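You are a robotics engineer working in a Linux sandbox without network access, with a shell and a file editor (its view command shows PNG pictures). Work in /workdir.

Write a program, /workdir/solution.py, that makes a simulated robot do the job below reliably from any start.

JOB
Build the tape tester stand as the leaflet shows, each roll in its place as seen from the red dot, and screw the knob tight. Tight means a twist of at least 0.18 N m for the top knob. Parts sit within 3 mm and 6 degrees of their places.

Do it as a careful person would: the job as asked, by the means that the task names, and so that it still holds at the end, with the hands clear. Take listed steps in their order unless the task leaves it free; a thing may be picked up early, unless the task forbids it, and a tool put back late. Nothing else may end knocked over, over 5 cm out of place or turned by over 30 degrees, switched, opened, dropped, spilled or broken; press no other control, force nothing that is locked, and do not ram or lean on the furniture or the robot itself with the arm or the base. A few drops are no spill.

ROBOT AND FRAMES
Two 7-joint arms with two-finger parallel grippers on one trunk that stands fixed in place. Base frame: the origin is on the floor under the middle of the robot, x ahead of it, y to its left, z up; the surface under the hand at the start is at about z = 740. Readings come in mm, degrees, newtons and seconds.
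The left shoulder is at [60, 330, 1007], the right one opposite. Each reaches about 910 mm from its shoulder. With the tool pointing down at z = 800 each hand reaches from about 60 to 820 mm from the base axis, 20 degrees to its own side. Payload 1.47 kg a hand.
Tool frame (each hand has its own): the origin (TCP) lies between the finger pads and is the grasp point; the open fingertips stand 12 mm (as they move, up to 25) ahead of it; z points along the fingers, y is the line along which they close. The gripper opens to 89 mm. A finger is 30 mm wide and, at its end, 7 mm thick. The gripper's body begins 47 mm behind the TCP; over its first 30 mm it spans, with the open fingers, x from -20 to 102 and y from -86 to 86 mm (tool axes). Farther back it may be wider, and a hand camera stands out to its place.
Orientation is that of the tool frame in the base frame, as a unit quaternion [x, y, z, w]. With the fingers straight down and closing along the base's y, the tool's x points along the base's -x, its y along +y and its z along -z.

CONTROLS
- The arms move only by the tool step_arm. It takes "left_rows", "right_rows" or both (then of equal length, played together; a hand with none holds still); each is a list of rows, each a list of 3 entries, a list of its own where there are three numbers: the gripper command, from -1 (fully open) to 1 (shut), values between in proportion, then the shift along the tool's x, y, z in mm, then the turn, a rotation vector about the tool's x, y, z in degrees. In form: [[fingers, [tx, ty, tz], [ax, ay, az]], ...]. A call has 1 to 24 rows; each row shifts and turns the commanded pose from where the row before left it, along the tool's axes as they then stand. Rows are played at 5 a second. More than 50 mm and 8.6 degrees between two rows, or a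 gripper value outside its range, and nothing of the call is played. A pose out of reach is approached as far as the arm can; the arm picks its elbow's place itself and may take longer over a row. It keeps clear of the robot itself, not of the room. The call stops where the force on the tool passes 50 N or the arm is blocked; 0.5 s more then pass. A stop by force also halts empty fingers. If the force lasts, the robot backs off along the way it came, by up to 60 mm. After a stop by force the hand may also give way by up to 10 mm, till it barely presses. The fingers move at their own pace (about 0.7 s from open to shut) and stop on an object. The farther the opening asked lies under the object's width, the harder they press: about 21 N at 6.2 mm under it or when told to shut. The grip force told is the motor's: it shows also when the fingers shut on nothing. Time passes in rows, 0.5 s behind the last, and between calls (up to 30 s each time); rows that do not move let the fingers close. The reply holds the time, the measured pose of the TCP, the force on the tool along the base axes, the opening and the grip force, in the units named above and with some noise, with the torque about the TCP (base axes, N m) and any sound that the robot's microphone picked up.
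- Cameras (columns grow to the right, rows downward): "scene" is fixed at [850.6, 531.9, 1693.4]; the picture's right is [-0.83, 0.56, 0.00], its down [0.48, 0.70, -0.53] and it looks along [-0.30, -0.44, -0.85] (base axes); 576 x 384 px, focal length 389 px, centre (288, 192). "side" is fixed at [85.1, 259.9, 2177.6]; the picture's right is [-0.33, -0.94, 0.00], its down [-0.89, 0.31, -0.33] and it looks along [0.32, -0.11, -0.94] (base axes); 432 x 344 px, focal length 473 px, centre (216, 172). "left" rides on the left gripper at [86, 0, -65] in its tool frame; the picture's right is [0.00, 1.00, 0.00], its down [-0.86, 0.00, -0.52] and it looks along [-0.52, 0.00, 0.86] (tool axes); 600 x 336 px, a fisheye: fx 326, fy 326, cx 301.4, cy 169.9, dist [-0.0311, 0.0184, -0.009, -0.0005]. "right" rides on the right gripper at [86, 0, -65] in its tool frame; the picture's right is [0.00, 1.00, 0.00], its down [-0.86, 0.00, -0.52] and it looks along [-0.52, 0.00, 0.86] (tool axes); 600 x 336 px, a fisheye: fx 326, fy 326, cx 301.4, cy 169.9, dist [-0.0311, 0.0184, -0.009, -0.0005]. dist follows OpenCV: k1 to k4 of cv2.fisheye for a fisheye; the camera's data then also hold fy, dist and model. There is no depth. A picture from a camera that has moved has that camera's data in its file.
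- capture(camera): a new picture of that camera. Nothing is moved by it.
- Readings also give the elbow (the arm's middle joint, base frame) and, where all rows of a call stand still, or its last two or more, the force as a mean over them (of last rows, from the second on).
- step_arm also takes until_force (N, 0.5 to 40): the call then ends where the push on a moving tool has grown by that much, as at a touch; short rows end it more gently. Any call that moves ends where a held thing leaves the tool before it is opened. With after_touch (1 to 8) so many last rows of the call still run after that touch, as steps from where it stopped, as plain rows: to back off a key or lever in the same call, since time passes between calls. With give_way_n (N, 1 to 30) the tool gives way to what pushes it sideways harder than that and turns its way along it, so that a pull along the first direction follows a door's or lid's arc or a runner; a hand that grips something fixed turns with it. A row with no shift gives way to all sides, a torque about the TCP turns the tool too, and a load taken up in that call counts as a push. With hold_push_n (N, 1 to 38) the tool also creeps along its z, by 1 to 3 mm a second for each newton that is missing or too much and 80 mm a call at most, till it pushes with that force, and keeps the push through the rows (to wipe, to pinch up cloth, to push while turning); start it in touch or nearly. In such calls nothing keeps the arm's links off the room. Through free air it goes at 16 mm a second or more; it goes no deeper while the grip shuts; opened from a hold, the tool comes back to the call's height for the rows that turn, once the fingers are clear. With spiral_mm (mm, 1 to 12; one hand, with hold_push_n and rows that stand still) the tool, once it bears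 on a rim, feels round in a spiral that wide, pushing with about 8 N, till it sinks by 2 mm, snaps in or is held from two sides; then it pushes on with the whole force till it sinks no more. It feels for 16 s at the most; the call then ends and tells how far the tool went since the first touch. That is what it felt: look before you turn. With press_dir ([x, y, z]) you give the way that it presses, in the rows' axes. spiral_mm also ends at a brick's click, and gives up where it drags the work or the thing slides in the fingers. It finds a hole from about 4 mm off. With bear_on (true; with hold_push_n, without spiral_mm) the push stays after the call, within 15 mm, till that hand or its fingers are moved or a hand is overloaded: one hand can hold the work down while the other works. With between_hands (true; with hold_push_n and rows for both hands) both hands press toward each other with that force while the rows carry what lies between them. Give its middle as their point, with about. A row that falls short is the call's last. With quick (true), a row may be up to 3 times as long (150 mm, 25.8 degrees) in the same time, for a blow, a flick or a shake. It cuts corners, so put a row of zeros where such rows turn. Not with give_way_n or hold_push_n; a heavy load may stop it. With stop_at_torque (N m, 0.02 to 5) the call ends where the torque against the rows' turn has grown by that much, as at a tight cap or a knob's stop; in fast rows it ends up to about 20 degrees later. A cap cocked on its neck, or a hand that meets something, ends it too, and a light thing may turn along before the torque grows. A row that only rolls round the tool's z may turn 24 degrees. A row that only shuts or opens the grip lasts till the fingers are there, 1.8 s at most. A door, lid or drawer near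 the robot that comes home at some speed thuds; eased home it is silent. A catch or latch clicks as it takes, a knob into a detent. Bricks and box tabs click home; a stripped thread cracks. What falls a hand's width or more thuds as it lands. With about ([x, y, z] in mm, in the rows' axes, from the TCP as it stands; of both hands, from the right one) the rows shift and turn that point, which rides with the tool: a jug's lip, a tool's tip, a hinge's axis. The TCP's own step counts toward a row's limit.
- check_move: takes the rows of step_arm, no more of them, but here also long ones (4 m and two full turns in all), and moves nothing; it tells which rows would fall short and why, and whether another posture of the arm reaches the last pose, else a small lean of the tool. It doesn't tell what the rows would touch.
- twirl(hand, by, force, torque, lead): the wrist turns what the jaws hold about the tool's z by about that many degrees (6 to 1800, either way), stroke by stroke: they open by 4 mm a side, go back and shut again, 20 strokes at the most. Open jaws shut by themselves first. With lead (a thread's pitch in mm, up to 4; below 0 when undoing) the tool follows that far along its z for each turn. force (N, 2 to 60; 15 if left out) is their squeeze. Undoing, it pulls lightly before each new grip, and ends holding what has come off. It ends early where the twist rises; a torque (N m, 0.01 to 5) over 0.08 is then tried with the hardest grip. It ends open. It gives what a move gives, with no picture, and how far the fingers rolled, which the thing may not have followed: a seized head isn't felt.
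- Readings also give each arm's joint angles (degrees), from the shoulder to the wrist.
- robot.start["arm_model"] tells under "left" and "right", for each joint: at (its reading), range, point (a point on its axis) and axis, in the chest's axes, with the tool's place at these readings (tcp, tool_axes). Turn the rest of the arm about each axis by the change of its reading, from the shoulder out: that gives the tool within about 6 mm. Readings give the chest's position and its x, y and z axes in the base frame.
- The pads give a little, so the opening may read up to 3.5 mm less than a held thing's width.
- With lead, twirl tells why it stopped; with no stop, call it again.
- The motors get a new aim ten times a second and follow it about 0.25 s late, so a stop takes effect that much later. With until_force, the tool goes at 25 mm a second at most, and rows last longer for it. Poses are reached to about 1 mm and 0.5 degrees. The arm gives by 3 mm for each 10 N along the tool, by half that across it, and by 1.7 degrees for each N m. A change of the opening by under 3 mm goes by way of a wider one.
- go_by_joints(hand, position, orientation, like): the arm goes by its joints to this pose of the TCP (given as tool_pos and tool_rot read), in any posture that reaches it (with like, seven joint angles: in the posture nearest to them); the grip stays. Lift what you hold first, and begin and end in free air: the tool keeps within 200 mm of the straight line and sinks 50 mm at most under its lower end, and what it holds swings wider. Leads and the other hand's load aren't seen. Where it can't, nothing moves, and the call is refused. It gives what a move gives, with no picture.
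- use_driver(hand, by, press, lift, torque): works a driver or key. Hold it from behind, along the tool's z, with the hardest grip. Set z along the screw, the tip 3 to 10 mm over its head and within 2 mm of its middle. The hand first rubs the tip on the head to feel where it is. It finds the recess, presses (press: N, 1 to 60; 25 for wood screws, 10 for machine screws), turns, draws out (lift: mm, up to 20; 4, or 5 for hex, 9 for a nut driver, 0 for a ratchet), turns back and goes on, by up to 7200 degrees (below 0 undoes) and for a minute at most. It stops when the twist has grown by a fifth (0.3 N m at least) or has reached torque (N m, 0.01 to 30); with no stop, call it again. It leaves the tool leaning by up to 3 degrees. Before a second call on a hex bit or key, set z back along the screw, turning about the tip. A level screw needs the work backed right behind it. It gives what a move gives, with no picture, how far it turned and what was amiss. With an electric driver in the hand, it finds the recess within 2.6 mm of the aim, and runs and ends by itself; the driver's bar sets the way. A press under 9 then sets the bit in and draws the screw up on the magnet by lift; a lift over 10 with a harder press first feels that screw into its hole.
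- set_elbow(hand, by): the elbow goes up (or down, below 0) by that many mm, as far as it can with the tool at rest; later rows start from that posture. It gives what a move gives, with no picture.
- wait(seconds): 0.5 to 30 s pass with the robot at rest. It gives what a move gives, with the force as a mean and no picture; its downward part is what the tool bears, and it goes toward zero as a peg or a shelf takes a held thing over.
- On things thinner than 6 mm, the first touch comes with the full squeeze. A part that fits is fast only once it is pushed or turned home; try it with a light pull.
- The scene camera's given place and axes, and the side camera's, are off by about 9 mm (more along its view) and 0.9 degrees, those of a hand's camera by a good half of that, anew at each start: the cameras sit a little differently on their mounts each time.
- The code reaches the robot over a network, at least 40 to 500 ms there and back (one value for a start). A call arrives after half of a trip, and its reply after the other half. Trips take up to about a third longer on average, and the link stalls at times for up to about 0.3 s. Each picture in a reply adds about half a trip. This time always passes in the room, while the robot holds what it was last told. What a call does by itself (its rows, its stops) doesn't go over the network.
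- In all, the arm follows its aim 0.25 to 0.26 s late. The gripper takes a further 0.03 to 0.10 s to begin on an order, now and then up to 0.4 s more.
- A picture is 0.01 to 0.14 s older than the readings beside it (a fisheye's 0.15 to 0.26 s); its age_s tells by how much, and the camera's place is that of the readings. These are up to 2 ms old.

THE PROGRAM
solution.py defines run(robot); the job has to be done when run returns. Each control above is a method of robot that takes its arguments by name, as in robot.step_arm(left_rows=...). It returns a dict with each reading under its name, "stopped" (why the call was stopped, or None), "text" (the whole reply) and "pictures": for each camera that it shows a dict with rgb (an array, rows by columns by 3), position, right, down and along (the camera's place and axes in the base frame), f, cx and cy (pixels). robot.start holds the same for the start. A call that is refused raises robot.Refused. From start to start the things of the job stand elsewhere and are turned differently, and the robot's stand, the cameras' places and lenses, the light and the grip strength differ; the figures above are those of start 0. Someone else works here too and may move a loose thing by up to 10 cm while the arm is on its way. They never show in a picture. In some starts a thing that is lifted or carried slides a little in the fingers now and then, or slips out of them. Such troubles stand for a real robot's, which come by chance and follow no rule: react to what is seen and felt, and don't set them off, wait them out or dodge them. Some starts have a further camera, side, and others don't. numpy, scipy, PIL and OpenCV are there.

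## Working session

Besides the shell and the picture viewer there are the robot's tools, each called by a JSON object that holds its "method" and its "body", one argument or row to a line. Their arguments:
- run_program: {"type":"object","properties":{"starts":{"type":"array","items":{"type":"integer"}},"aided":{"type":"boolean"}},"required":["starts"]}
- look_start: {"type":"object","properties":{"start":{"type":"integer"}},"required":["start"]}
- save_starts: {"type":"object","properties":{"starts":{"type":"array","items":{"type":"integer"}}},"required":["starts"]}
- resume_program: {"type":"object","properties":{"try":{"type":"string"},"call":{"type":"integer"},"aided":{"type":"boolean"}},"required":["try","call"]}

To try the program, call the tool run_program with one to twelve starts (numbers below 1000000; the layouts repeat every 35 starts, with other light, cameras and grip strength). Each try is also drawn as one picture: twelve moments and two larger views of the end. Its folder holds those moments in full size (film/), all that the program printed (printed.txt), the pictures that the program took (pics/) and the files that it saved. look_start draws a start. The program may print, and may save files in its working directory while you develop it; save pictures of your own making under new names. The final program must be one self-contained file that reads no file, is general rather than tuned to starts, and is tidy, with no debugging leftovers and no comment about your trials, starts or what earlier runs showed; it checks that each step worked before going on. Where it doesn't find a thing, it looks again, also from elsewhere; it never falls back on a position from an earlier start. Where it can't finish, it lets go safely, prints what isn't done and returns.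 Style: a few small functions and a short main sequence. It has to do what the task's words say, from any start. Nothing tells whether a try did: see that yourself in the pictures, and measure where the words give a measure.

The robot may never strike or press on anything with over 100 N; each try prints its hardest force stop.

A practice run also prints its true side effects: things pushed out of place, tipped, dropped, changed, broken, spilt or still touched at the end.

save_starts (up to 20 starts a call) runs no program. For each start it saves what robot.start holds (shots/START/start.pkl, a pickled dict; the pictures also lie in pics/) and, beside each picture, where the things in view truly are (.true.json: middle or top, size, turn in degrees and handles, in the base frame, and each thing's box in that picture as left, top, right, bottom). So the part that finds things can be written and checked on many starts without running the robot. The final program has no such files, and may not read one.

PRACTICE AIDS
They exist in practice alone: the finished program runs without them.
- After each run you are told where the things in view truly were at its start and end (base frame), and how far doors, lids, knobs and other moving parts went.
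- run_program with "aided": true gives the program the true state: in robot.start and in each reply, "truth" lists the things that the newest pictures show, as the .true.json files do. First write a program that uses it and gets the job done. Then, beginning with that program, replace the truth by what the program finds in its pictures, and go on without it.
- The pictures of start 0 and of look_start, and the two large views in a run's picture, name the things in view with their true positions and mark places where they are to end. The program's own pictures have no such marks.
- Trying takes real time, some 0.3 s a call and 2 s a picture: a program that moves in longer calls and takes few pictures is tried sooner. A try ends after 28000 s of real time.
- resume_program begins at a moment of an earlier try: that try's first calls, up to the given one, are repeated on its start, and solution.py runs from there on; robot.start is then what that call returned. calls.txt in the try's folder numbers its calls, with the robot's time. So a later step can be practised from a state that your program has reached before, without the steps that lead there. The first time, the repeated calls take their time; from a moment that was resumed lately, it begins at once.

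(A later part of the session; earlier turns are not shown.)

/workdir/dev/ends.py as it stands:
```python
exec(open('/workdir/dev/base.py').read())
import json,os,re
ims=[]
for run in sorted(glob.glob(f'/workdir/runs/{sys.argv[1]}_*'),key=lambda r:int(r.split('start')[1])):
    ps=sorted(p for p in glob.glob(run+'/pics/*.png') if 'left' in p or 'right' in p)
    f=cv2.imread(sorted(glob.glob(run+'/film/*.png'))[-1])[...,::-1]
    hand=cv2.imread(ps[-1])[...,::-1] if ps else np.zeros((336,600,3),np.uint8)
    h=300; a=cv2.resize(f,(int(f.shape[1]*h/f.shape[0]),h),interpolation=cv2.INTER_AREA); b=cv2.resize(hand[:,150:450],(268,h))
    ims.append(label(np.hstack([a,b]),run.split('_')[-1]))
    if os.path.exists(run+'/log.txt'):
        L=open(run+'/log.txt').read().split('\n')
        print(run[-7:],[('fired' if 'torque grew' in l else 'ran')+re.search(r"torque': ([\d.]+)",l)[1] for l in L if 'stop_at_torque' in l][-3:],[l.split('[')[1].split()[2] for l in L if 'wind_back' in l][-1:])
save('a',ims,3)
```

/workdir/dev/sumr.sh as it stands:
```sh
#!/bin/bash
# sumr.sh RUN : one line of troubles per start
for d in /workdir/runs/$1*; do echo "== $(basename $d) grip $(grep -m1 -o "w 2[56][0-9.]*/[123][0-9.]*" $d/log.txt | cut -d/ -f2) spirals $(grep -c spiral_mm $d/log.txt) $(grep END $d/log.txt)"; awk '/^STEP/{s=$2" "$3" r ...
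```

{"method": "run_program", "body": {
  "starts": [44,45,46,47,48,49,50,51,52,53,54,55]
}}

```text
start 44: the program ran to its end; ended at 1192 s after 641 calls; force stops 0; side effects: none; picture: runs/034_start44/film.png
truly, at the start (base frame, mm): tester stand foot middle [417.0, 107.0, 817.0], turned -178.0 degrees; wooden peg middle [584.0, 425.0, 763.0], turned -120.0 degrees; red tester roll middle [588.0, 131.0, 750.0], turned -130.0 degrees; wooden peg middle [695.0, 537.0, 759.0], turned 179.0 degrees; yellow tester roll middle [593.0, -161.0, 754.0], turned 178.0 degrees; wooden peg middle [722.0, 477.0, 759.0], turned 18.0 degrees; green tester roll middle [625.0, 33.0, 750.0], turned -9.0 degrees; wooden peg middle [725.0, 113.0, 759.0], turned 152.0 degrees; blue tester roll middle [560.0, -84.0, 754.0], turned 155.0 degrees; round shelf middle [708.0, 236.0, 765.0], turned -91.0 degrees; wooden peg middle [543.0, 498.0, 759.0], turned 155.0 degrees; pink tester roll middle [390.0, -192.0, 750.0], turned 8.0 degrees; wooden peg middle [514.0, 295.0, 759.0], turned -93.0 degrees; orange tester roll middle [689.0, -198.0, 754.0], turned -39.0 degrees; wooden peg middle [693.0, 347.0, 763.0], turned 100.0 degrees; teal tester roll middle [544.0, 44.0, 750.0], turned 45.0 degrees
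truly, at the end (base frame, mm): tester stand foot middle [417.0, 107.0, 817.0], turned -178.0 degrees; wooden peg middle [380.0, 141.0, 773.0], turned 100.0 degrees; red tester roll middle [452.0, 142.0, 774.0], turned -152.0 degrees; wooden peg middle [454.0, 72.0, 773.0], turned -72.0 degrees; yellow tester roll middle [380.0, 140.0, 774.0], turned 160.0 degrees; wooden peg middle [449.0, 137.0, 858.0], turned 135.0 degrees; green tester roll middle [384.0, 70.0, 774.0], turned 71.0 degrees; wooden peg middle [383.0, 70.0, 773.0], turned -157.0 degrees; blue tester roll middle [454.0, 73.0, 774.0], turned -105.0 degrees; round shelf middle [417.0, 107.0, 859.0], turned -91.0 degrees; wooden peg middle [386.0, 138.0, 858.0], turned 13.0 degrees; pink tester roll middle [448.0, 138.0, 859.0], turned -32.0 degrees; wooden peg middle [386.0, 76.0, 858.0], turned -116.0 degrees; orange tester roll middle [386.0, 137.0, 859.0], turned -88.0 degrees; wooden peg middle [447.0, 75.0, 858.0], turned 139.0 degrees; teal tester roll middle [385.0, 77.0, 859.0], turned 54.0 degrees
The stand is built and the knob is tight.

start 45: the program ran to its end; ended at 1218 s after 636 calls; force stops 0; side effects: none; picture: runs/034_start45/film.png
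truly, at the start (base frame, mm): tester stand foot middle [536.0, -2.0, 817.0], turned -82.0 degrees; wooden peg middle [704.0, 417.0, 759.0], turned 88.0 degrees; red tester roll middle [726.0, -60.0, 750.0], turned 154.0 degrees; wooden peg middle [810.0, 292.0, 759.0], turned 162.0 degrees; yellow tester roll middle [459.0, -385.0, 750.0], turned -46.0 degrees; wooden peg middle [332.0, 248.0, 759.0], turned -89.0 degrees; green tester roll middle [601.0, -221.0, 754.0], turned -135.0 degrees; wooden peg middle [605.0, 417.0, 759.0], turned 108.0 degrees; blue tester roll middle [339.0, -90.0, 750.0], turned -39.0 degrees; round shelf middle [699.0, 142.0, 765.0], turned -90.0 degrees; wooden peg middle [450.0, 213.0, 759.0], turned 33.0 degrees; pink tester roll middle [568.0, -446.0, 750.0], turned 120.0 degrees; wooden peg middle [639.0, 246.0, 763.0], turned 36.0 degrees; orange tester roll middle [695.0, -230.0, 754.0], turned 2.0 degrees; wooden peg middle [583.0, 132.0, 759.0], turned 153.0 degrees; teal tester roll middle [705.0, -310.0, 754.0], turned -130.0 degrees
truly, at the end (base frame, mm): tester stand foot middle [537.0, 0.0, 817.0], turned -83.0 degrees; wooden peg middle [569.0, 40.0, 773.0], turned -23.0 degrees; red tester roll middle [498.0, 31.0, 774.0], turned 130.0 degrees; wooden peg middle [506.0, -40.0, 773.0], turned -169.0 degrees; yellow tester roll middle [507.0, -39.0, 774.0], turned 102.0 degrees; wooden peg middle [573.0, -26.0, 858.0], turned -159.0 degrees; green tester roll middle [577.0, -31.0, 774.0], turned -86.0 degrees; wooden peg middle [498.0, 31.0, 773.0], turned 66.0 degrees; blue tester roll middle [569.0, 39.0, 774.0], turned -119.0 degrees; round shelf middle [538.0, 0.0, 859.0], turned -83.0 degrees; wooden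 peg middle [511.0, -34.0, 858.0], turned -8.0 degrees; pink tester roll middle [503.0, 28.0, 859.0], turned 146.0 degrees; wooden peg middle [503.0, 27.0, 858.0], turned 67.0 degrees; orange tester roll middle [511.0, -34.0, 859.0], turned 81.0 degrees; wooden peg middle [577.0, -31.0, 773.0], turned -98.0 degrees; teal tester roll middle [574.0, -26.0, 859.0], turned -102.0 degrees
The stand is built and the knob is tight.

start 46: the program ran to its end; ended at 1119 s after 644 calls; force stops 0; side effects: none; picture: runs/034_start46/film.png
truly, at the start (base frame, mm): tester stand foot middle [454.0, 12.0, 817.0], turned -65.0 degrees; wooden peg middle [534.0, 156.0, 759.0], turned -95.0 degrees; red tester roll middle [597.0, -240.0, 754.0], turned 21.0 degrees; wooden peg middle [566.0, 413.0, 759.0], turned -23.0 degrees; yellow tester roll middle [477.0, -394.0, 750.0], turned -151.0 degrees; wooden peg middle [365.0, 322.0, 759.0], turned -109.0 degrees; green tester roll middle [710.0, -11.0, 750.0], turned -57.0 degrees; wooden peg middle [669.0, 253.0, 763.0], turned 38.0 degrees; blue tester roll middle [730.0, -299.0, 754.0], turned 118.0 degrees; round shelf middle [690.0, 126.0, 765.0], turned -87.0 degrees; wooden peg middle [545.0, 206.0, 759.0], turned 48.0 degrees; pink tester roll middle [474.0, -287.0, 750.0], turned 110.0 degrees; wooden peg middle [401.0, 247.0, 759.0], turned 11.0 degrees; orange tester roll middle [687.0, -209.0, 754.0], turned -105.0 degrees; wooden peg middle [614.0, 281.0, 763.0], turned 157.0 degrees; teal tester roll middle [630.0, 10.0, 750.0], turned 76.0 degrees
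truly, at the end (base frame, mm): tester stand foot middle [455.0, 13.0, 817.0], turned -65.0 degrees; wooden peg middle [470.0, 54.0, 858.0], turned -116.0 degrees; red tester roll middle [407.0, 31.0, 774.0], turned 60.0 degrees; wooden peg middle [407.0, 30.0, 773.0], turned 36.0 degrees; yellow tester roll middle [436.0, -34.0, 774.0], turned 19.0 degrees; wooden peg middle [439.0, -28.0, 858.0], turned -79.0 degrees; green tester roll middle [503.0, -4.0, 774.0], turned 13.0 degrees; wooden peg middle [472.0, 60.0, 773.0], turned 27.0 degrees; blue tester roll middle [472.0, 60.0, 774.0], turned 87.0 degrees; round shelf middle [455.0, 12.0, 859.0], turned -66.0 degrees; wooden peg middle [413.0, 28.0, 858.0], turned -52.0 degrees; pink tester roll middle [413.0, 28.0, 859.0], turned 29.0 degrees; wooden peg middle [496.0, -3.0, 858.0], turned 65.0 degrees; orange tester roll middle [439.0, -29.0, 859.0], turned -156.0 degrees; wooden peg middle [437.0, -35.0, 773.0], turned -133.0 degrees; teal tester roll middle [497.0, -3.0, 859.0], turned 136.0 degrees
Setback: the peg is not where it was.
The stand is built and the knob is tight.

start 47: the program ran to its end; ended at 1508 s after 693 calls; force stops 0; side effects: none; picture: runs/034_start47/film.png
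truly, at the start (base frame, mm): tester stand foot middle [469.0, 187.0, 817.0], turned -126.0 degrees; wooden peg middle [653.0, 523.0, 759.0], turned 146.0 degrees; red tester roll middle [725.0, -195.0, 754.0], turned 46.0 degrees; wooden peg middle [376.0, 372.0, 759.0], turned -117.0 degrees; yellow tester roll middle [440.0, -107.0, 750.0], turned 80.0 degrees; wooden peg middle [680.0, 88.0, 759.0], turned 26.0 degrees; green tester roll middle [703.0, -79.0, 754.0], turned 82.0 degrees; wooden peg middle [578.0, 403.0, 763.0], turned -162.0 degrees; blue tester roll middle [575.0, -355.0, 750.0], turned 43.0 degrees; round shelf middle [697.0, 226.0, 765.0], turned -82.0 degrees; wooden peg middle [500.0, 550.0, 759.0], turned 62.0 degrees; pink tester roll middle [458.0, 25.0, 750.0], turned 65.0 degrees; wooden peg middle [633.0, 425.0, 763.0], turned -56.0 degrees; orange tester roll middle [534.0, 34.0, 750.0], turned -14.0 degrees; wooden peg middle [555.0, 542.0, 759.0], turned 31.0 degrees; teal tester roll middle [546.0, -217.0, 754.0], turned -93.0 degrees
truly, at the end (base frame, mm): tester stand foot middle [466.0, 187.0, 817.0], turned -126.0 degrees; wooden peg middle [474.0, 137.0, 773.0], turned -134.0 degrees; red tester roll middle [459.0, 237.0, 774.0], turned -15.0 degrees; wooden peg middle [473.0, 144.0, 858.0], turned 118.0 degrees; yellow tester roll middle [417.0, 179.0, 774.0], turned 119.0 degrees; wooden peg middle [516.0, 195.0, 773.0], turned -45.0 degrees; green tester roll middle [473.0, 138.0, 774.0], turned 172.0 degrees; wooden peg middle [459.0, 231.0, 858.0], turned 166.0 degrees; blue tester roll middle [516.0, 195.0, 774.0], turned -98.0 degrees; round shelf middle [466.0, 187.0, 859.0], turned -126.0 degrees; wooden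 peg middle [423.0, 180.0, 858.0], turned 91.0 degrees; pink tester roll middle [459.0, 231.0, 859.0], turned 74.0 degrees; wooden peg middle [416.0, 179.0, 773.0], turned -57.0 degrees; orange tester roll middle [423.0, 181.0, 859.0], turned -25.0 degrees; wooden peg middle [459.0, 237.0, 773.0], turned -19.0 degrees; teal tester roll middle [473.0, 144.0, 859.0], turned -43.0 degrees
Setback: the peg is not where it was.
The stand is built and the knob is tight.

start 48: the program ran to its end; ended at 1185 s after 656 calls; force stops 0; side effects: none; picture: runs/034_start48/film.png
truly, at the start (base frame, mm): tester stand foot middle [546.0, 25.0, 817.0], turned -106.0 degrees; wooden peg middle [540.0, 316.0, 759.0], turned 165.0 degrees; red tester roll middle [517.0, -114.0, 750.0], turned -85.0 degrees; wooden peg middle [467.0, 193.0, 759.0], turned 50.0 degrees; yellow tester roll middle [728.0, -430.0, 750.0], turned 132.0 degrees; wooden peg middle [514.0, 415.0, 759.0], turned -58.0 degrees; green tester roll middle [631.0, -167.0, 754.0], turned 169.0 degrees; wooden peg middle [795.0, -20.0, 759.0], turned 13.0 degrees; blue tester roll middle [777.0, -320.0, 754.0], turned 56.0 degrees; round shelf middle [739.0, 115.0, 765.0], turned -86.0 degrees; wooden peg middle [846.0, 388.0, 759.0], turned -24.0 degrees; pink tester roll middle [501.0, -221.0, 750.0], turned -54.0 degrees; wooden peg middle [761.0, 416.0, 759.0], turned -157.0 degrees; orange tester roll middle [612.0, -242.0, 754.0], turned -49.0 degrees; wooden peg middle [538.0, 159.0, 759.0], turned -157.0 degrees; teal tester roll middle [752.0, -228.0, 754.0], turned -103.0 degrees
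truly, at the end (base frame, mm): tester stand foot middle [546.0, 25.0, 817.0], turned -108.0 degrees; wooden peg middle [528.0, 64.0, 858.0], turned 154.0 degrees; red tester roll middle [525.0, 70.0, 774.0], turned 174.0 degrees; wooden peg middle [508.0, 5.0, 858.0], turned 41.0 degrees; yellow tester roll middle [503.0, 2.0, 774.0], turned 102.0 degrees; wooden peg middle [586.0, 45.0, 858.0], turned -100.0 degrees; green tester roll middle [571.0, -19.0, 774.0], turned -172.0 degrees; wooden peg middle [592.0, 48.0, 773.0], turned -68.0 degrees; blue tester roll middle [592.0, 49.0, 774.0], turned -95.0 degrees; round shelf middle [547.0, 25.0, 859.0], turned -109.0 degrees; wooden peg middle [570.0, -20.0, 773.0], turned 45.0 degrees; pink tester roll middle [528.0, 65.0, 859.0], turned 106.0 degrees; wooden peg middle [502.0, 2.0, 773.0], turned 173.0 degrees; orange tester roll middle [509.0, 7.0, 859.0], turned -1.0 degrees; wooden peg middle [523.0, 70.0, 773.0], turned 162.0 degrees; teal tester roll middle [567.0, -14.0, 859.0], turned -123.0 degrees
The stand is built and the knob is tight.

start 49: the program ran to its end; ended at 1349 s after 665 calls; force stops 0; side effects: none; picture: runs/034_start49/film.png
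truly, at the start (base frame, mm): tester stand foot middle [505.0, -22.0, 817.0], turned 55.0 degrees; wooden peg middle [494.0, 179.0, 759.0], turned -2.0 degrees; red tester roll middle [761.0, -301.0, 754.0], turned 155.0 degrees; wooden peg middle [490.0, 123.0, 759.0], turned -91.0 degrees; yellow tester roll middle [525.0, -413.0, 750.0], turned 174.0 degrees; wooden peg middle [548.0, 340.0, 759.0], turned 154.0 degrees; green tester roll middle [669.0, -460.0, 750.0], turned 171.0 degrees; wooden peg middle [604.0, 363.0, 759.0], turned -153.0 degrees; blue tester roll middle [771.0, -376.0, 754.0], turned 165.0 degrees; round shelf middle [734.0, 87.0, 765.0], turned -88.0 degrees; wooden peg middle [660.0, 267.0, 763.0], turned -54.0 degrees; pink tester roll middle [458.0, -193.0, 750.0], turned -94.0 degrees; wooden peg middle [692.0, 362.0, 759.0], turned -13.0 degrees; orange tester roll middle [758.0, -211.0, 754.0], turned -150.0 degrees; wooden peg middle [762.0, 263.0, 763.0], turned -78.0 degrees; teal tester roll middle [631.0, -285.0, 754.0], turned 10.0 degrees
truly, at the end (base frame, mm): tester stand foot middle [506.0, -22.0, 817.0], turned 55.0 degrees; wooden peg middle [498.0, 22.0, 858.0], turned -13.0 degrees; red tester roll middle [516.0, -71.0, 774.0], turned -105.0 degrees; wooden peg middle [513.0, -64.0, 858.0], turned -83.0 degrees; yellow tester roll middle [555.0, -11.0, 774.0], turned -76.0 degrees; wooden peg middle [463.0, -28.0, 858.0], turned -158.0 degrees; green tester roll middle [498.0, 28.0, 774.0], turned -179.0 degrees; wooden peg middle [549.0, -13.0, 858.0], turned 157.0 degrees; blue tester roll middle [457.0, -31.0, 774.0], turned -155.0 degrees; round shelf middle [505.0, -21.0, 859.0], turned -125.0 degrees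; wooden peg middle [497.0, 29.0, 773.0], turned -85.0 degrees; pink tester roll middle [514.0, -63.0, 859.0], turned 46.0 degrees; wooden peg middle [515.0, -71.0, 773.0], turned 66.0 degrees; orange tester roll middle [549.0, -13.0, 859.0], turned 169.0 degrees; wooden peg middle [556.0, -12.0, 773.0], turned 142.0 degrees; teal tester roll middle [498.0, 23.0, 859.0], turned 150.0 degrees
Setback: the peg is not where it was.
The stand is built and the knob is tight.

start 50: the program ran to its end; ended at 1227 s after 648 calls; force stops 0; side effects: none; picture: runs/034_start50/film.png
truly, at the start (base frame, mm): tester stand foot middle [405.0, 11.0, 817.0], turned 119.0 degrees; wooden peg middle [742.0, 307.0, 763.0], turned -78.0 degrees; red tester roll middle [377.0, -162.0, 750.0], turned 64.0 degrees; wooden peg middle [468.0, 225.0, 759.0], turned 24.0 degrees; yellow tester roll middle [725.0, -287.0, 754.0], turned 164.0 degrees; wooden peg middle [690.0, 334.0, 763.0], turned 58.0 degrees; green tester roll middle [570.0, -240.0, 754.0], turned 89.0 degrees; wooden peg middle [457.0, 343.0, 759.0], turned -106.0 degrees; blue tester roll middle [459.0, -369.0, 750.0], turned -100.0 degrees; round shelf middle [693.0, 131.0, 765.0], turned -88.0 degrees; wooden peg middle [642.0, 433.0, 759.0], turned 85.0 degrees; pink tester roll middle [638.0, -237.0, 754.0], turned -137.0 degrees; wooden peg middle [550.0, 106.0, 759.0], turned -43.0 degrees; orange tester roll middle [586.0, 12.0, 750.0], turned -117.0 degrees; wooden peg middle [742.0, 0.0, 759.0], turned 12.0 degrees; teal tester roll middle [670.0, 5.0, 750.0], turned 17.0 degrees
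truly, at the end (base frame, mm): tester stand foot middle [404.0, 12.0, 817.0], turned 118.0 degrees; wooden peg middle [391.0, -29.0, 858.0], turned -140.0 degrees; red tester roll middle [452.0, -1.0, 774.0], turned -147.0 degrees; wooden peg middle [363.0, 25.0, 858.0], turned -7.0 degrees; yellow tester roll middle [420.0, 60.0, 774.0], turned 98.0 degrees; wooden peg middle [446.0, 0.0, 858.0], turned -24.0 degrees; wooden peg middle [417.0, 54.0, 858.0], turned -86.0 degrees; blue tester roll middle [389.0, -35.0, 774.0], turned 49.0 degrees; round shelf middle [404.0, 12.0, 859.0], turned -62.0 degrees; wooden peg middle [389.0, -36.0, 773.0], turned 64.0 degrees; pink tester roll middle [447.0, -1.0, 859.0], turned -129.0 degrees; wooden peg middle [452.0, -2.0, 773.0], turned 158.0 degrees; orange tester roll middle [418.0, 53.0, 859.0], turned -138.0 degrees; wooden peg middle [355.0, 27.0, 773.0], turned 57.0 degrees; teal tester roll middle [363.0, 24.0, 859.0], turned 6.0 degrees; wooden peg middle [419.0, 61.0, 773.0], turned -58.0 degrees
The stand is built and the knob is tight.

start 51: the program ran to its end; ended at 1352 s after 638 calls; force stops 0; side effects: none; picture: runs/034_start51/film.png
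truly, at the start (base frame, mm): tester stand foot middle [508.0, -100.0, 817.0], turned -80.0 degrees; wooden peg middle [460.0, 75.0, 759.0], turned 74.0 degrees; red tester roll middle [685.0, -169.0, 750.0], turned -89.0 degrees; wooden peg middle [447.0, 132.0, 759.0], turned -23.0 degrees; yellow tester roll middle [350.0, -301.0, 750.0], turned -179.0 degrees; wooden peg middle [692.0, 176.0, 763.0], turned -143.0 degrees; green tester roll middle [471.0, -488.0, 750.0], turned 116.0 degrees; wooden peg middle [552.0, 279.0, 759.0], turned -124.0 degrees; blue tester roll middle [738.0, -93.0, 750.0], turned 90.0 degrees; round shelf middle [699.0, 25.0, 765.0], turned -90.0 degrees; wooden peg middle [863.0, 230.0, 759.0], turned -138.0 degrees; pink tester roll middle [571.0, -427.0, 754.0], turned -100.0 degrees; wooden peg middle [493.0, 26.0, 759.0], turned 89.0 degrees; orange tester roll middle [696.0, -407.0, 754.0], turned 84.0 degrees; wooden peg middle [725.0, 329.0, 759.0], turned 101.0 degrees; teal tester roll middle [617.0, -356.0, 754.0], turned 47.0 degrees
truly, at the end (base frame, mm): tester stand foot middle [508.0, -99.0, 817.0], turned -80.0 degrees; wooden peg middle [467.0, -69.0, 773.0], turned -16.0 degrees; red tester roll middle [468.0, -69.0, 774.0], turned -159.0 degrees; wooden peg middle [538.0, -58.0, 773.0], turned 176.0 degrees; yellow tester roll middle [480.0, -140.0, 774.0], turned -178.0 degrees; wooden peg middle [479.0, -140.0, 773.0], turned -84.0 degrees; green tester roll middle [550.0, -127.0, 774.0], turned -167.0 degrees; wooden peg middle [474.0, -73.0, 858.0], turned -54.0 degrees; blue tester roll middle [539.0, -57.0, 774.0], turned -1.0 degrees; round shelf middle [509.0, -99.0, 859.0], turned -81.0 degrees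; wooden peg middle [544.0, -124.0, 858.0], turned -168.0 degrees; pink tester roll middle [474.0, -72.0, 859.0], turned -50.0 degrees; wooden peg middle [483.0, -134.0, 858.0], turned 167.0 degrees; orange tester roll middle [484.0, -133.0, 859.0], turned -177.0 degrees; wooden peg middle [535.0, -63.0, 858.0], turned -34.0 degrees; teal tester roll middle [545.0, -124.0, 859.0], turned -14.0 degrees
The stand is built and the knob is tight.

start 52: the program ran to its end; ended at 1349 s after 650 calls; force stops 0; side effects: none; picture: runs/034_start52/film.png
truly, at the start (base frame, mm): tester stand foot middle [495.0, 164.0, 817.0], turned -148.0 degrees; wooden peg middle [508.0, 476.0, 759.0], turned 20.0 degrees; red tester roll middle [373.0, -24.0, 750.0], turned 121.0 degrees; wooden peg middle [600.0, 558.0, 759.0], turned -119.0 degrees; yellow tester roll middle [421.0, -200.0, 750.0], turned 115.0 degrees; wooden peg middle [491.0, 406.0, 759.0], turned 4.0 degrees; green tester roll middle [634.0, -61.0, 754.0], turned 60.0 degrees; wooden peg middle [684.0, 432.0, 763.0], turned 164.0 degrees; blue tester roll middle [708.0, -114.0, 754.0], turned 59.0 degrees; round shelf middle [693.0, 209.0, 765.0], turned 94.0 degrees; wooden peg middle [438.0, 313.0, 759.0], turned -145.0 degrees; pink tester roll middle [554.0, -174.0, 754.0], turned 77.0 degrees; wooden peg middle [662.0, 76.0, 759.0], turned -170.0 degrees; orange tester roll middle [498.0, -285.0, 750.0], turned 88.0 degrees; wooden peg middle [619.0, 406.0, 763.0], turned 138.0 degrees; teal tester roll middle [469.0, -11.0, 750.0], turned 179.0 degrees
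truly, at the end (base frame, mm): tester stand foot middle [495.0, 165.0, 817.0], turned -148.0 degrees; wooden peg middle [486.0, 122.0, 858.0], turned -10.0 degrees; red tester roll middle [506.0, 213.0, 774.0], turned 50.0 degrees; wooden peg middle [507.0, 214.0, 773.0], turned -169.0 degrees; yellow tester roll middle [447.0, 177.0, 774.0], turned 55.0 degrees; wooden peg middle [506.0, 207.0, 858.0], turned -46.0 degrees; green tester roll middle [483.0, 116.0, 774.0], turned 110.0 degrees; wooden peg middle [545.0, 153.0, 773.0], turned -46.0 degrees; blue tester roll middle [545.0, 154.0, 774.0], turned -162.0 degrees; round shelf middle [496.0, 165.0, 859.0], turned 122.0 degrees; wooden peg middle [453.0, 175.0, 858.0], turned -105.0 degrees; pink tester roll middle [506.0, 207.0, 859.0], turned 167.0 degrees; wooden peg middle [483.0, 116.0, 773.0], turned -139.0 degrees; orange tester roll middle [453.0, 175.0, 859.0], turned 38.0 degrees; wooden peg middle [446.0, 177.0, 773.0], turned 117.0 degrees; teal tester roll middle [486.0, 123.0, 859.0], turned -92.0 degrees
The stand is built and the knob is tight.

start 53: the program ran to its end; ended at 1143 s after 621 calls; force stops 0; side effects: none; picture: runs/034_start53/film.png
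truly, at the start (base frame, mm): tester stand foot middle [504.0, -31.0, 817.0], turned -95.0 degrees; wooden peg middle [388.0, 41.0, 759.0], turned -93.0 degrees; red tester roll middle [459.0, -186.0, 750.0], turned 16.0 degrees; wooden peg middle [581.0, 109.0, 759.0], turned -75.0 degrees; yellow tester roll middle [766.0, -338.0, 754.0], turned -70.0 degrees; wooden peg middle [597.0, 231.0, 763.0], turned -156.0 degrees; green tester roll middle [534.0, -175.0, 750.0], turned 107.0 degrees; wooden peg middle [672.0, 349.0, 759.0], turned -152.0 degrees; blue tester roll middle [552.0, -450.0, 750.0], turned 130.0 degrees; round shelf middle [741.0, 59.0, 765.0], turned -92.0 degrees; wooden peg middle [846.0, 289.0, 759.0], turned -116.0 degrees; pink tester roll middle [775.0, -212.0, 754.0], turned 45.0 degrees; wooden peg middle [459.0, 296.0, 759.0], turned 4.0 degrees; orange tester roll middle [737.0, -473.0, 750.0], turned 71.0 degrees; wooden peg middle [905.0, 140.0, 759.0], turned -114.0 degrees; teal tester roll middle [400.0, -323.0, 750.0], turned -60.0 degrees
truly, at the end (base frame, mm): tester stand foot middle [505.0, -30.0, 817.0], turned -96.0 degrees; wooden peg middle [474.0, 9.0, 773.0], turned -97.0 degrees; red tester roll middle [475.0, 9.0, 774.0], turned 45.0 degrees; wooden peg middle [545.0, 1.0, 773.0], turned 164.0 degrees; yellow tester roll middle [466.0, -61.0, 774.0], turned -11.0 degrees; wooden peg middle [537.0, -70.0, 773.0], turned -68.0 degrees; green tester roll middle [537.0, -69.0, 774.0], turned -134.0 degrees; wooden peg middle [540.0, -4.0, 858.0], turned -64.0 degrees; blue tester roll middle [546.0, 0.0, 774.0], turned 89.0 degrees; round shelf middle [506.0, -31.0, 859.0], turned -97.0 degrees; wooden peg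 middle [466.0, -62.0, 773.0], turned -117.0 degrees; pink tester roll middle [479.0, 3.0, 859.0], turned -16.0 degrees; wooden peg middle [471.0, -57.0, 858.0], turned -29.0 degrees; orange tester roll middle [472.0, -57.0, 859.0], turned 111.0 degrees; wooden peg middle [479.0, 4.0, 858.0], turned -174.0 degrees; teal tester roll middle [533.0, -65.0, 859.0], turned -151.0 degrees
The stand is built and the knob is tight.

start 54: the program ran to its end; ended at 1446 s after 750 calls; force stops 0; side effects: none; picture: runs/034_start54/film.png
truly, at the start (base frame, mm): tester stand foot middle [518.0, 21.0, 817.0], turned 81.0 degrees; wooden peg middle [665.0, 350.0, 759.0], turned -29.0 degrees; red tester roll middle [598.0, -327.0, 754.0], turned -120.0 degrees; wooden peg middle [508.0, 219.0, 759.0], turned -51.0 degrees; yellow tester roll middle [434.0, -317.0, 750.0], turned 106.0 degrees; wooden peg middle [781.0, -24.0, 759.0], turned -111.0 degrees; green tester roll middle [634.0, -193.0, 754.0], turned 60.0 degrees; wooden peg middle [774.0, 238.0, 763.0], turned 39.0 degrees; blue tester roll middle [738.0, -211.0, 754.0], turned -61.0 degrees; round shelf middle [705.0, 87.0, 765.0], turned -91.0 degrees; wooden peg middle [660.0, 424.0, 759.0], turned -137.0 degrees; pink tester roll middle [749.0, -290.0, 754.0], turned 98.0 degrees; wooden peg middle [684.0, 264.0, 763.0], turned -87.0 degrees; orange tester roll middle [676.0, -483.0, 750.0], turned 122.0 degrees; wooden peg middle [862.0, 178.0, 759.0], turned 69.0 degrees; teal tester roll middle [493.0, -157.0, 750.0], turned 22.0 degrees
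truly, at the end (base frame, mm): tester stand foot middle [516.0, 28.0, 817.0], turned 80.0 degrees; wooden peg middle [480.0, 2.0, 858.0], turned 61.0 degrees; red tester roll middle [546.0, -13.0, 774.0], turned -62.0 degrees; wooden peg middle [552.0, 54.0, 858.0], turned -102.0 degrees; yellow tester roll middle [558.0, 57.0, 774.0], turned -16.0 degrees; wooden peg middle [487.0, 70.0, 773.0], turned 158.0 degrees; green tester roll middle [488.0, 71.0, 774.0], turned -22.0 degrees; wooden peg middle [491.0, 63.0, 858.0], turned -26.0 degrees; blue tester roll middle [476.0, -1.0, 774.0], turned -113.0 degrees; round shelf middle [516.0, 28.0, 859.0], turned -99.0 degrees; wooden peg middle [475.0, -1.0, 773.0], turned -158.0 degrees; pink tester roll middle [543.0, -9.0, 859.0], turned 17.0 degrees; wooden peg middle [558.0, 57.0, 773.0], turned -149.0 degrees; orange tester roll middle [553.0, 54.0, 859.0], turned -169.0 degrees; wooden peg middle [542.0, -8.0, 858.0], turned 39.0 degrees; teal tester roll middle [492.0, 63.0, 859.0], turned 22.0 degrees
Setback: the peg does not go in.
Setback: the peg is not where it was.
The stand is built and the knob is tight.

start 55: the program ran to its end; ended at 1131 s after 644 calls; force stops 0; side effects: none; picture: runs/034_start55/film.png
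truly, at the start (base frame, mm): tester stand foot middle [554.0, -12.0, 817.0], turned -90.0 degrees; wooden peg middle [741.0, 263.0, 763.0], turned -52.0 degrees; red tester roll middle [485.0, -432.0, 750.0], turned -135.0 degrees; wooden peg middle [654.0, 462.0, 759.0], turned -127.0 degrees; yellow tester roll middle [386.0, -155.0, 750.0], turned 59.0 degrees; wooden peg middle [354.0, 125.0, 759.0], turned -122.0 degrees; green tester roll middle [634.0, -161.0, 754.0], turned 60.0 degrees; wooden peg middle [449.0, 369.0, 759.0], turned -51.0 degrees; blue tester roll middle [716.0, -308.0, 754.0], turned 133.0 degrees; round shelf middle [686.0, 138.0, 765.0], turned -88.0 degrees; wooden peg middle [570.0, 443.0, 759.0], turned -45.0 degrees; pink tester roll middle [473.0, -356.0, 750.0], turned -69.0 degrees; wooden peg middle [813.0, 205.0, 759.0], turned 14.0 degrees; orange tester roll middle [584.0, -234.0, 754.0], turned 6.0 degrees; wooden peg middle [500.0, 181.0, 759.0], turned 127.0 degrees; teal tester roll middle [560.0, -161.0, 754.0], turned -90.0 degrees
truly, at the end (base frame, mm): tester stand foot middle [557.0, -8.0, 817.0], turned -95.0 degrees; wooden peg middle [528.0, 25.0, 858.0], turned -79.0 degrees; red tester roll middle [526.0, 30.0, 774.0], turned -80.0 degrees; wooden peg middle [525.0, -36.0, 858.0], turned -150.0 degrees; yellow tester roll middle [520.0, -39.0, 774.0], turned 163.0 degrees; wooden peg middle [525.0, 31.0, 773.0], turned 123.0 degrees; green tester roll middle [590.0, -46.0, 774.0], turned 95.0 degrees; wooden peg middle [590.0, -47.0, 773.0], turned -16.0 degrees; blue tester roll middle [596.0, 24.0, 774.0], turned 47.0 degrees; round shelf middle [558.0, -7.0, 859.0], turned -93.0 degrees; wooden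 peg middle [587.0, -40.0, 858.0], turned -157.0 degrees; pink tester roll middle [529.0, 25.0, 859.0], turned -165.0 degrees; wooden peg middle [519.0, -40.0, 773.0], turned 20.0 degrees; orange tester roll middle [526.0, -36.0, 859.0], turned 109.0 degrees; wooden peg middle [597.0, 25.0, 773.0], turned -18.0 degrees; teal tester roll middle [588.0, -40.0, 859.0], turned -6.0 degrees
The stand is built and the knob is tight.
```

```bash
cd /workdir; dev/sumr.sh 034; python dev/ends.py 034
```

```text
== 034_start44 grip 23.5 spirals 1 END real 1291 cpu 108
  325[red 3 r0] SLID 2.1660663307066232 Hold(kind='roll', offset;  448[peg 2 r0] SLID 7.749401165637157 Hold(kind='peg', offset=a;  492[peg 3 r0] MOVED stand 4.409238711864246;
== 034_start45 grip 27.8 spirals 0 END real 1313 cpu 110
  614[knob 0 r0] VIA right [719.  20. 776.  30.  25.] tip_by 0 kn;
== 034_start46 grip 28.1 spirals 0 END real 1203 cpu 121
  387[peg 1 r0] TIPPED peg [384. 263. 740.] 55 120 0.18;  388[peg 1 r0] the peg is not where it was;
== 034_start47 grip 25.6 spirals 0 END real 1449 cpu 124
  120[peg 1 r0] TIPPED peg [653.  76. 740.] 53 229 0.19;  121[peg 1 r0] the peg is not where it was;  595[teal 1 r0] SLID 2.3123887261552856 Hold(kind='roll', offset;  679[knob 0 r0] VIA right [759.  80. 776.  10.  35.] tip_by 0 kn;
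== 034_start48 grip 28.2 spirals 3 END real 1283 cpu 109
  637[knob 0 r0] VIA right [700. -20. 776.  50.  25.] tip_by 0 kn;
== 034_start49 grip 27.9 spirals 0 END real 1387 cpu 127
  361[peg 0 r0] TIPPED peg [513. 169. 740.] 56 354 0.13;  362[peg 0 r0] the peg is not where it was;  648[knob 0 r0] VIA right [ 751. -122.  776.    0.   25.] tip_by;
== 034_start50 grip 27.9 spirals 3 END real 1303 cpu 108
  345[shelf 0 r0] SLID 2.9908454227718675 Hold(kind='shelf', offse;  628[knob 0 r0] VIA right [721. -64. 776.   0.  25.] tip_by 0 kn;
== 034_start51 grip 27.8 spirals 1 END real 1337 cpu 108
  361[shelf 0 r0] SLID 3.9976611303655725 Hold(kind='shelf', offse;
== 034_start52 grip 27.7 spirals 0 END real 1333 cpu 110
  631[knob 0 r0] VIA right [733.  75. 776.  30.  25.] tip_by 0 kn;
== 034_start53 grip 20.2 spirals 1 END real 1260 cpu 104

== 034_start54 grip 27.3 spirals 5 END real 1485 cpu 129
  90[peg 0 r0] SLID 5.424641542246288 Hold(kind='peg', offset=a;  102[peg 0 r0] SLID 2.9619808965627366 Hold(kind='peg', offset=;  130[peg 0 r0] the peg does not go in;  156[peg 0 r1] MOVED stand 7.398613436529173;  199[peg 1 r0] TIPPED peg [766. -37. 740.] 55 242 0.15;  200[peg 1 r0] the peg is not where it was;
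== 034_start55 grip 27.7 spirals 2 END real 1234 cpu 105

start44 ['fired0.15', 'fired0.24', 'ran0.32'] ['885.4']
start45 ['fired0.15', 'fired0.24', 'ran0.32'] ['885.4']
start46 ['fired0.15', 'fired0.24', 'fired0.32'] ['885.7']
start47 ['fired0.15', 'fired0.24', 'ran0.32'] ['885.5']
start48 ['fired0.15', 'fired0.24', 'ran0.32'] ['885.6']
start49 ['fired0.15', 'fired0.24', 'ran0.32'] ['886.3']
start50 ['fired0.15', 'fired0.24', 'fired0.32'] ['885.7']
start51 ['fired0.15', 'fired0.24', 'fired0.32'] ['885.1']
start52 ['fired0.15', 'fired0.24', 'fired0.32'] ['885.1']
start53 ['fired0.15', 'fired0.24', 'ran0.32'] ['885.4']
start54 ['fired0.15', 'fired0.24', 'fired0.32'] ['885.5']
start55 ['fired0.15', 'fired0.24', 'fired0.32'] ['885.8']
```

View /workdir/view/a.png

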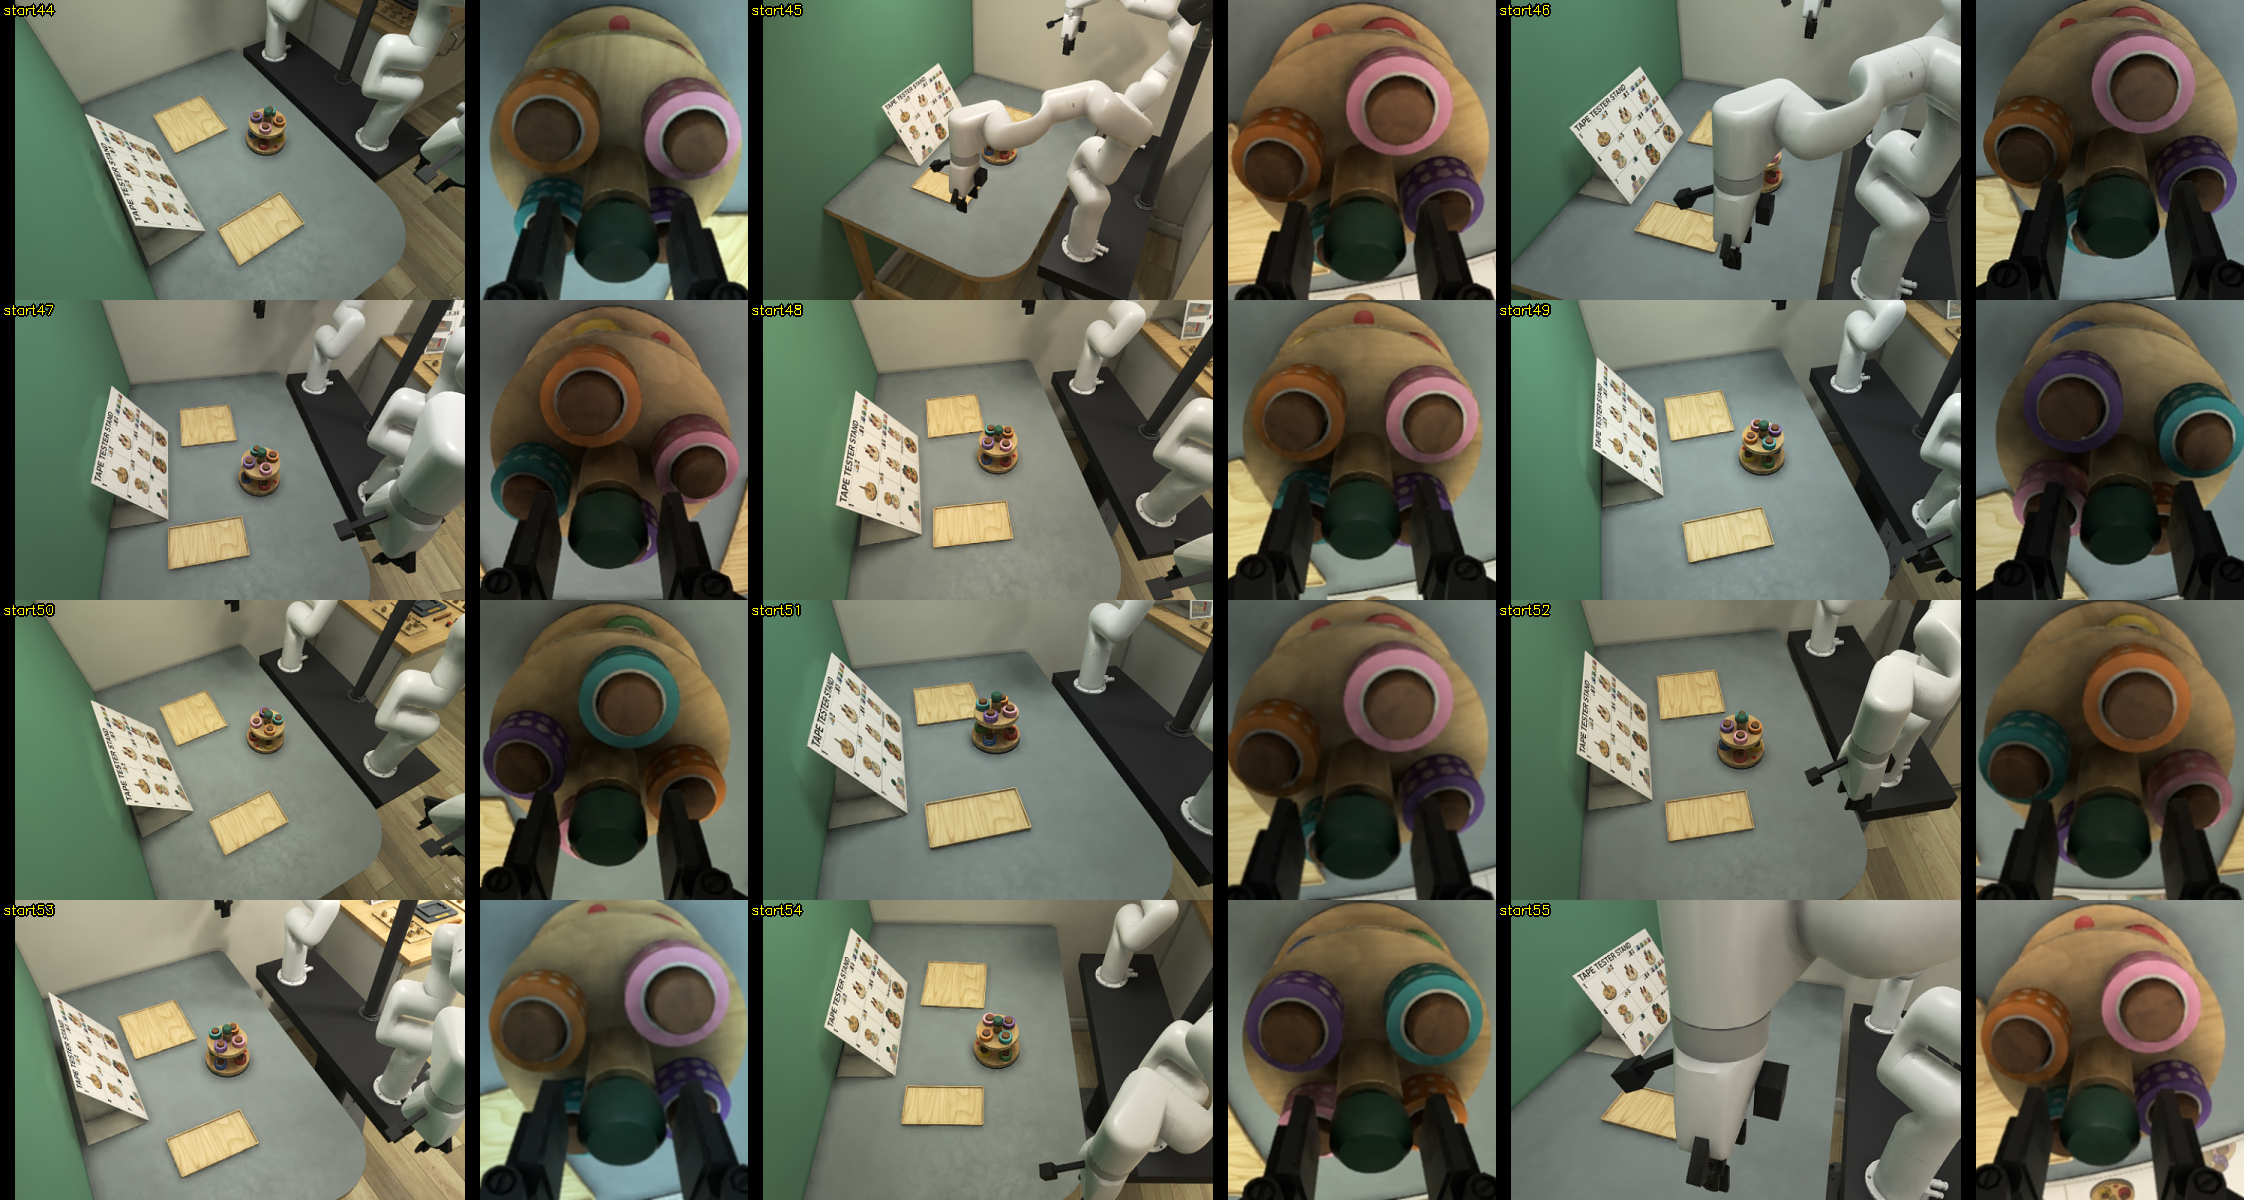

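```bash
cd /workdir && sed -n 72,132p runs/034_start54/log.txt | grep -vE "wait|go_b" | cut -c1-210
```

```text
#67 124.5 l step {'until_force': 4} at [559.8  55.8 814.8 -90.   24.8] e [-0.3  1.3 -0.6] w 25.6/27.5 F [-0.1, 0.1, 0.4]  
   fit v15 check_hold [ 559.9   52.1  770.7   -0.     0.  -103.1] d [-0.03  0.01 -0.03 -0.    0.    0.  ] q 1.00
   fit v15 check_hold [ 559.9   52.2  770.6    0.1    0.  -103.1] d [-0.05  0.1  -0.14  0.06  0.    0.  ] q 1.00
   fit v15 line_up [518.4  21.5 740.    0.    0.  351. ] d [-0.48  0.62  0.    0.    0.    0.  ] q 0.76
#70 127.1 l step {'until_force': 4} at [560.2  57.  813.  -90.   24.8] e [ 0.6  1.9 -0.4] w 25.6/27.7 F [0.9, 1.1, 0.2]  
#71 128.8 l step {'until_force': 6} at [560.1  57.  809.1 -90.   24.8] e [ 0.5  1.9 14.7] w 25.6/27.7 F [0.7, 0.7, 0.0] TOUCH 
#72 130.3 l step {'until_force': 6} at [559.7  56.4 808.8 -89.9  24.7] e [-0.4 -0.6 14.4] w 25.6/27.9 F [0.1, -0.7, 1.5] TOUCH 
#73 147.5 l step {'hold_push_n': 8, 'spiral_mm': 2.5} at [559.6  56.4 807.  -89.   25.3] e [-0.1  0.  -1.8] w 25.6/27.7 F [-1.6, -0.9, 5.3]  ['the left tool went since the first touch: [0.0, 0.2, -1.6]']
#74 148.9 l step {'until_force': 6} at [559.   57.1 807.1 -89.5  25.3] e [-0.6  0.7 12.7] w 25.6/27.4 F [-0.7, -2.2, 1.2] TOUCH 
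#75 150.3 l step {'until_force': 6} at [558.8  57.8 807.6 -89.5  25.4] e [-0.2  0.7 13.2] w 25.6/28.7 F [-1.1, -0.1, 1.6] TOUCH 
#76 151.8 l step  at [559.3  58.1 819.6 -89.6  24.8] e [ 0.5  0.6 -0.8] w 25.6/27.8 F [-0.6, -0.8, -0.1]  
#77 154.6 l step  at [558.6  57.4 986.1 -89.4  24.4] e [-0.2 -0.1  1.1] w 25.6/27.8 F [0.5, 0.2, 0.0]  
   fit v16 check_hold [ 519.6   72.5  940.8    0.    -0.  -103.2] d [ 0.01 -0.36 -0.13  0.   -0.    0.  ] q 0.50
   fit v16 check_hold [ 519.8   72.8  943.2    3.1   -0.  -103.2] d [ 0.18 -0.15  2.29  3.14 -0.    0.  ] q 0.89
SLID 5.424641542246288 Hold(kind='peg', offset=array([-14.22,  -0.12,  39.86]), lean=np.float64(28.127200889005902), width=26, twist=np.float64(-13.108156679198842))
   fit v16 find_stand [518.9  22.7 740.    0.    0.  350.9] d [ 0.    1.84  0.    0.    0.   -0.1 ] q 1.00
   fit v17 check_hold [497.8  81.1 943.5  -0.   -0.  -83.2] d [-0.03  0.04  0.23 -0.   -0.    0.  ] q 0.89
   fit v17 check_hold [497.7  81.2 943.5   0.2   0.1 -83.2] d [-0.08  0.16  0.24  0.2   0.07  0.  ] q 0.89
   fit v17 find_stand [518.7  23.  740.    0.    0.  350.8] d [-0.24  0.33  0.    0.    0.   -0.08] q 1.00
#85 169.2 l step {'until_force': 4} at [557.7  59.3 812.5 -70.   28.4] e [ 0.   0.8 -0.1] w 25.6/27.7 F [-0.1, 0.4, -0.1]  
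   fit v18 check_hold [559.9  53.4 768.   -0.   -0.  -83.2] d [-0.05  0.08 -2.96 -0.   -0.    0.  ] q 0.93
   fit v18 check_hold [559.4  54.7 766.4   1.1   0.4 -83.2] d [-0.61  1.35 -4.63  1.07  0.39  0.  ] q 0.96
SLID 2.9619808965627366 Hold(kind='peg', offset=array([-15.64,  -0.08,  42.19]), lean=np.float64(28.127200889005902), width=26, twist=np.float64(-13.108156679198842))
   fit v18 line_up [518.3  23.5 740.    0.    0.  350.8] d [-0.37  0.52  0.    0.    0.    0.07] q 0.82
#88 171.7 l step {'until_force': 4} at [557.7  59.1 813.6 -70.1  28.3] e [0.4 0.2 0. ] w 25.6/28.5 F [-1.0, -0.5, 0.0]  
#89 173.4 l step {'until_force': 6} at [557.8  59.2 810.2 -70.1  28.2] e [ 0.5  0.3 15.6] w 25.6/27.8 F [0.0, -0.9, -0.1] TOUCH 
#90 174.7 l step {'until_force': 6} at [557.7  59.5 810.2 -70.1  28.3] e [-0.1  0.3 15.6] w 25.6/28.3 F [-0.5, -0.8, 1.2] TOUCH 
#91 192.0 l step {'hold_push_n': 8, 'spiral_mm': 2.5} at [555.8  59.9 808.7 -71.1  28.5] e [-1.9  0.4 -1.5] w 25.6/27.9 F [-0.7, -3.0, 7.6]  ['the left tool went since the first touch: [-1.8, 0.6, -1.4]']
#92 193.4 l step {'until_force': 6} at [555.6  59.4 808.4 -70.7  28.8] e [-0.2 -0.5 13.8] w 25.6/27.6 F [0.4, -0.1, 1.6] TOUCH 
#93 194.8 l step {'until_force': 6} at [555.7  59.3 808.3 -70.7  28.8] e [ 0.1 -0.1 13.7] w 25.6/27.8 F [-0.2, -0.1, 0.9] TOUCH 
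#94 196.2 l step  at [555.4  59.  821.3 -70.7  28.3] e [-0.5  0.2  0.7] w 25.6/28.1 F [-0.1, -0.3, 0.1]  
#95 199.0 l step  at [554.3  58.3 983.9 -70.5  28.1] e [-1.6 -0.5 -1.1] w 25.6/27.8 F [0.6, -0.1, 0.3]  
   fit v19 check_hold [508.2  84.7 939.7   0.    0.  -92.9] d [-0.03 -0.37 -0.71  0.    0.    0.  ] q 0.67
   fit v19 check_hold [507.9  86.6 941.5   5.1   0.9 -92.9] d [-0.4   1.58  1.06  5.07  0.91  0.  ] q 1.00
   fit v19 find_stand [517.4  24.7 740.    0.    0.  351.6] d [-1.25  1.68  0.    0.    0.    0.83] q 1.00
#100 210.6 l step {'until_force': 4} at [557.7  61.  815.  -79.8  28.1] e [ 0.6 -0.4 -1.3] w 25.6/28.3 F [0.0, 0.0, -0.2]  
   fit v20 check_hold [558.8  54.3 769.9   0.    0.  -92.9] d [-0.   -0.14 -0.11  0.    0.    0.  ] q 0.67
   fit v20 check_hold [558.3  57.7 770.4   6.4   1.1 -92.9] d [-0.57  3.26  0.35  6.36  1.15  0.  ] q 1.00
   fit v20 line_up [517.2  25.2 740.    0.    0.  351.7] d [-0.25  0.45  0.    0.    0.    0.07] q 0.81
#103 213.1 l step {'until_force': 4} at [557.5  61.9 814.2 -79.8  28.1] e [ 0.7 -0.  -0.2] w 25.6/27.6 F [-0.1, 0.4, -0.2]  
#104 215.0 l step {'until_force': 6} at [557.1  60.7 809.6 -79.8  28.1] e [ 0.3 -1.2 14.2] w 25.6/28.0 F [-0.3, -0.1, 0.8] TOUCH 
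#105 216.4 l step {'until_force': 6} at [557.   60.6 809.5 -79.8  28.1] e [-0.1 -0.1 14.1] w 25.6/28.5 F [0.4, 0.4, 1.0] TOUCH 
#106 226.9 l step {'hold_push_n': 8, 'spiral_mm': 2.5} at [558.9  62.2 801.8 -80.4  28.8] e [ 1.9  1.6 -7.7] w 25.6/27.7 F [-0.5, 0.4, 0.4] stopped in row 3 (left hand): it sank and bears again, or is held from
#107 228.2 l step {'until_force': 6} at [558.9  62.2 801.9 -80.4  28.8] e [0.  0.  6.5] w 25.6/28.3 F [-1.2, 0.1, -0.3] TOUCH 
#108 229.6 l step {'until_force': 6} at [558.9  62.2 801.9 -80.4  28.8] e [0.  0.  6.5] w 25.6/27.9 F [0.3, -0.8, 0.6] TOUCH 
#109 231.2 l step  at [559.1  61.5 821.6 -80.4  28.2] e [ 0.1 -0.2  0.2] w 25.6/27.7 F [-0.1, 0.2, 0.3]  
TROUBLE the peg does not go in
STEP peg 0 round 1 call 109
#110 234.0 l step  at [556.9  61.1 985.3 -80.4  28.2] e [-2.1 -0.6  0.3] w 25.6/28.6 F [0.9, 0.5, -0.9]  
```

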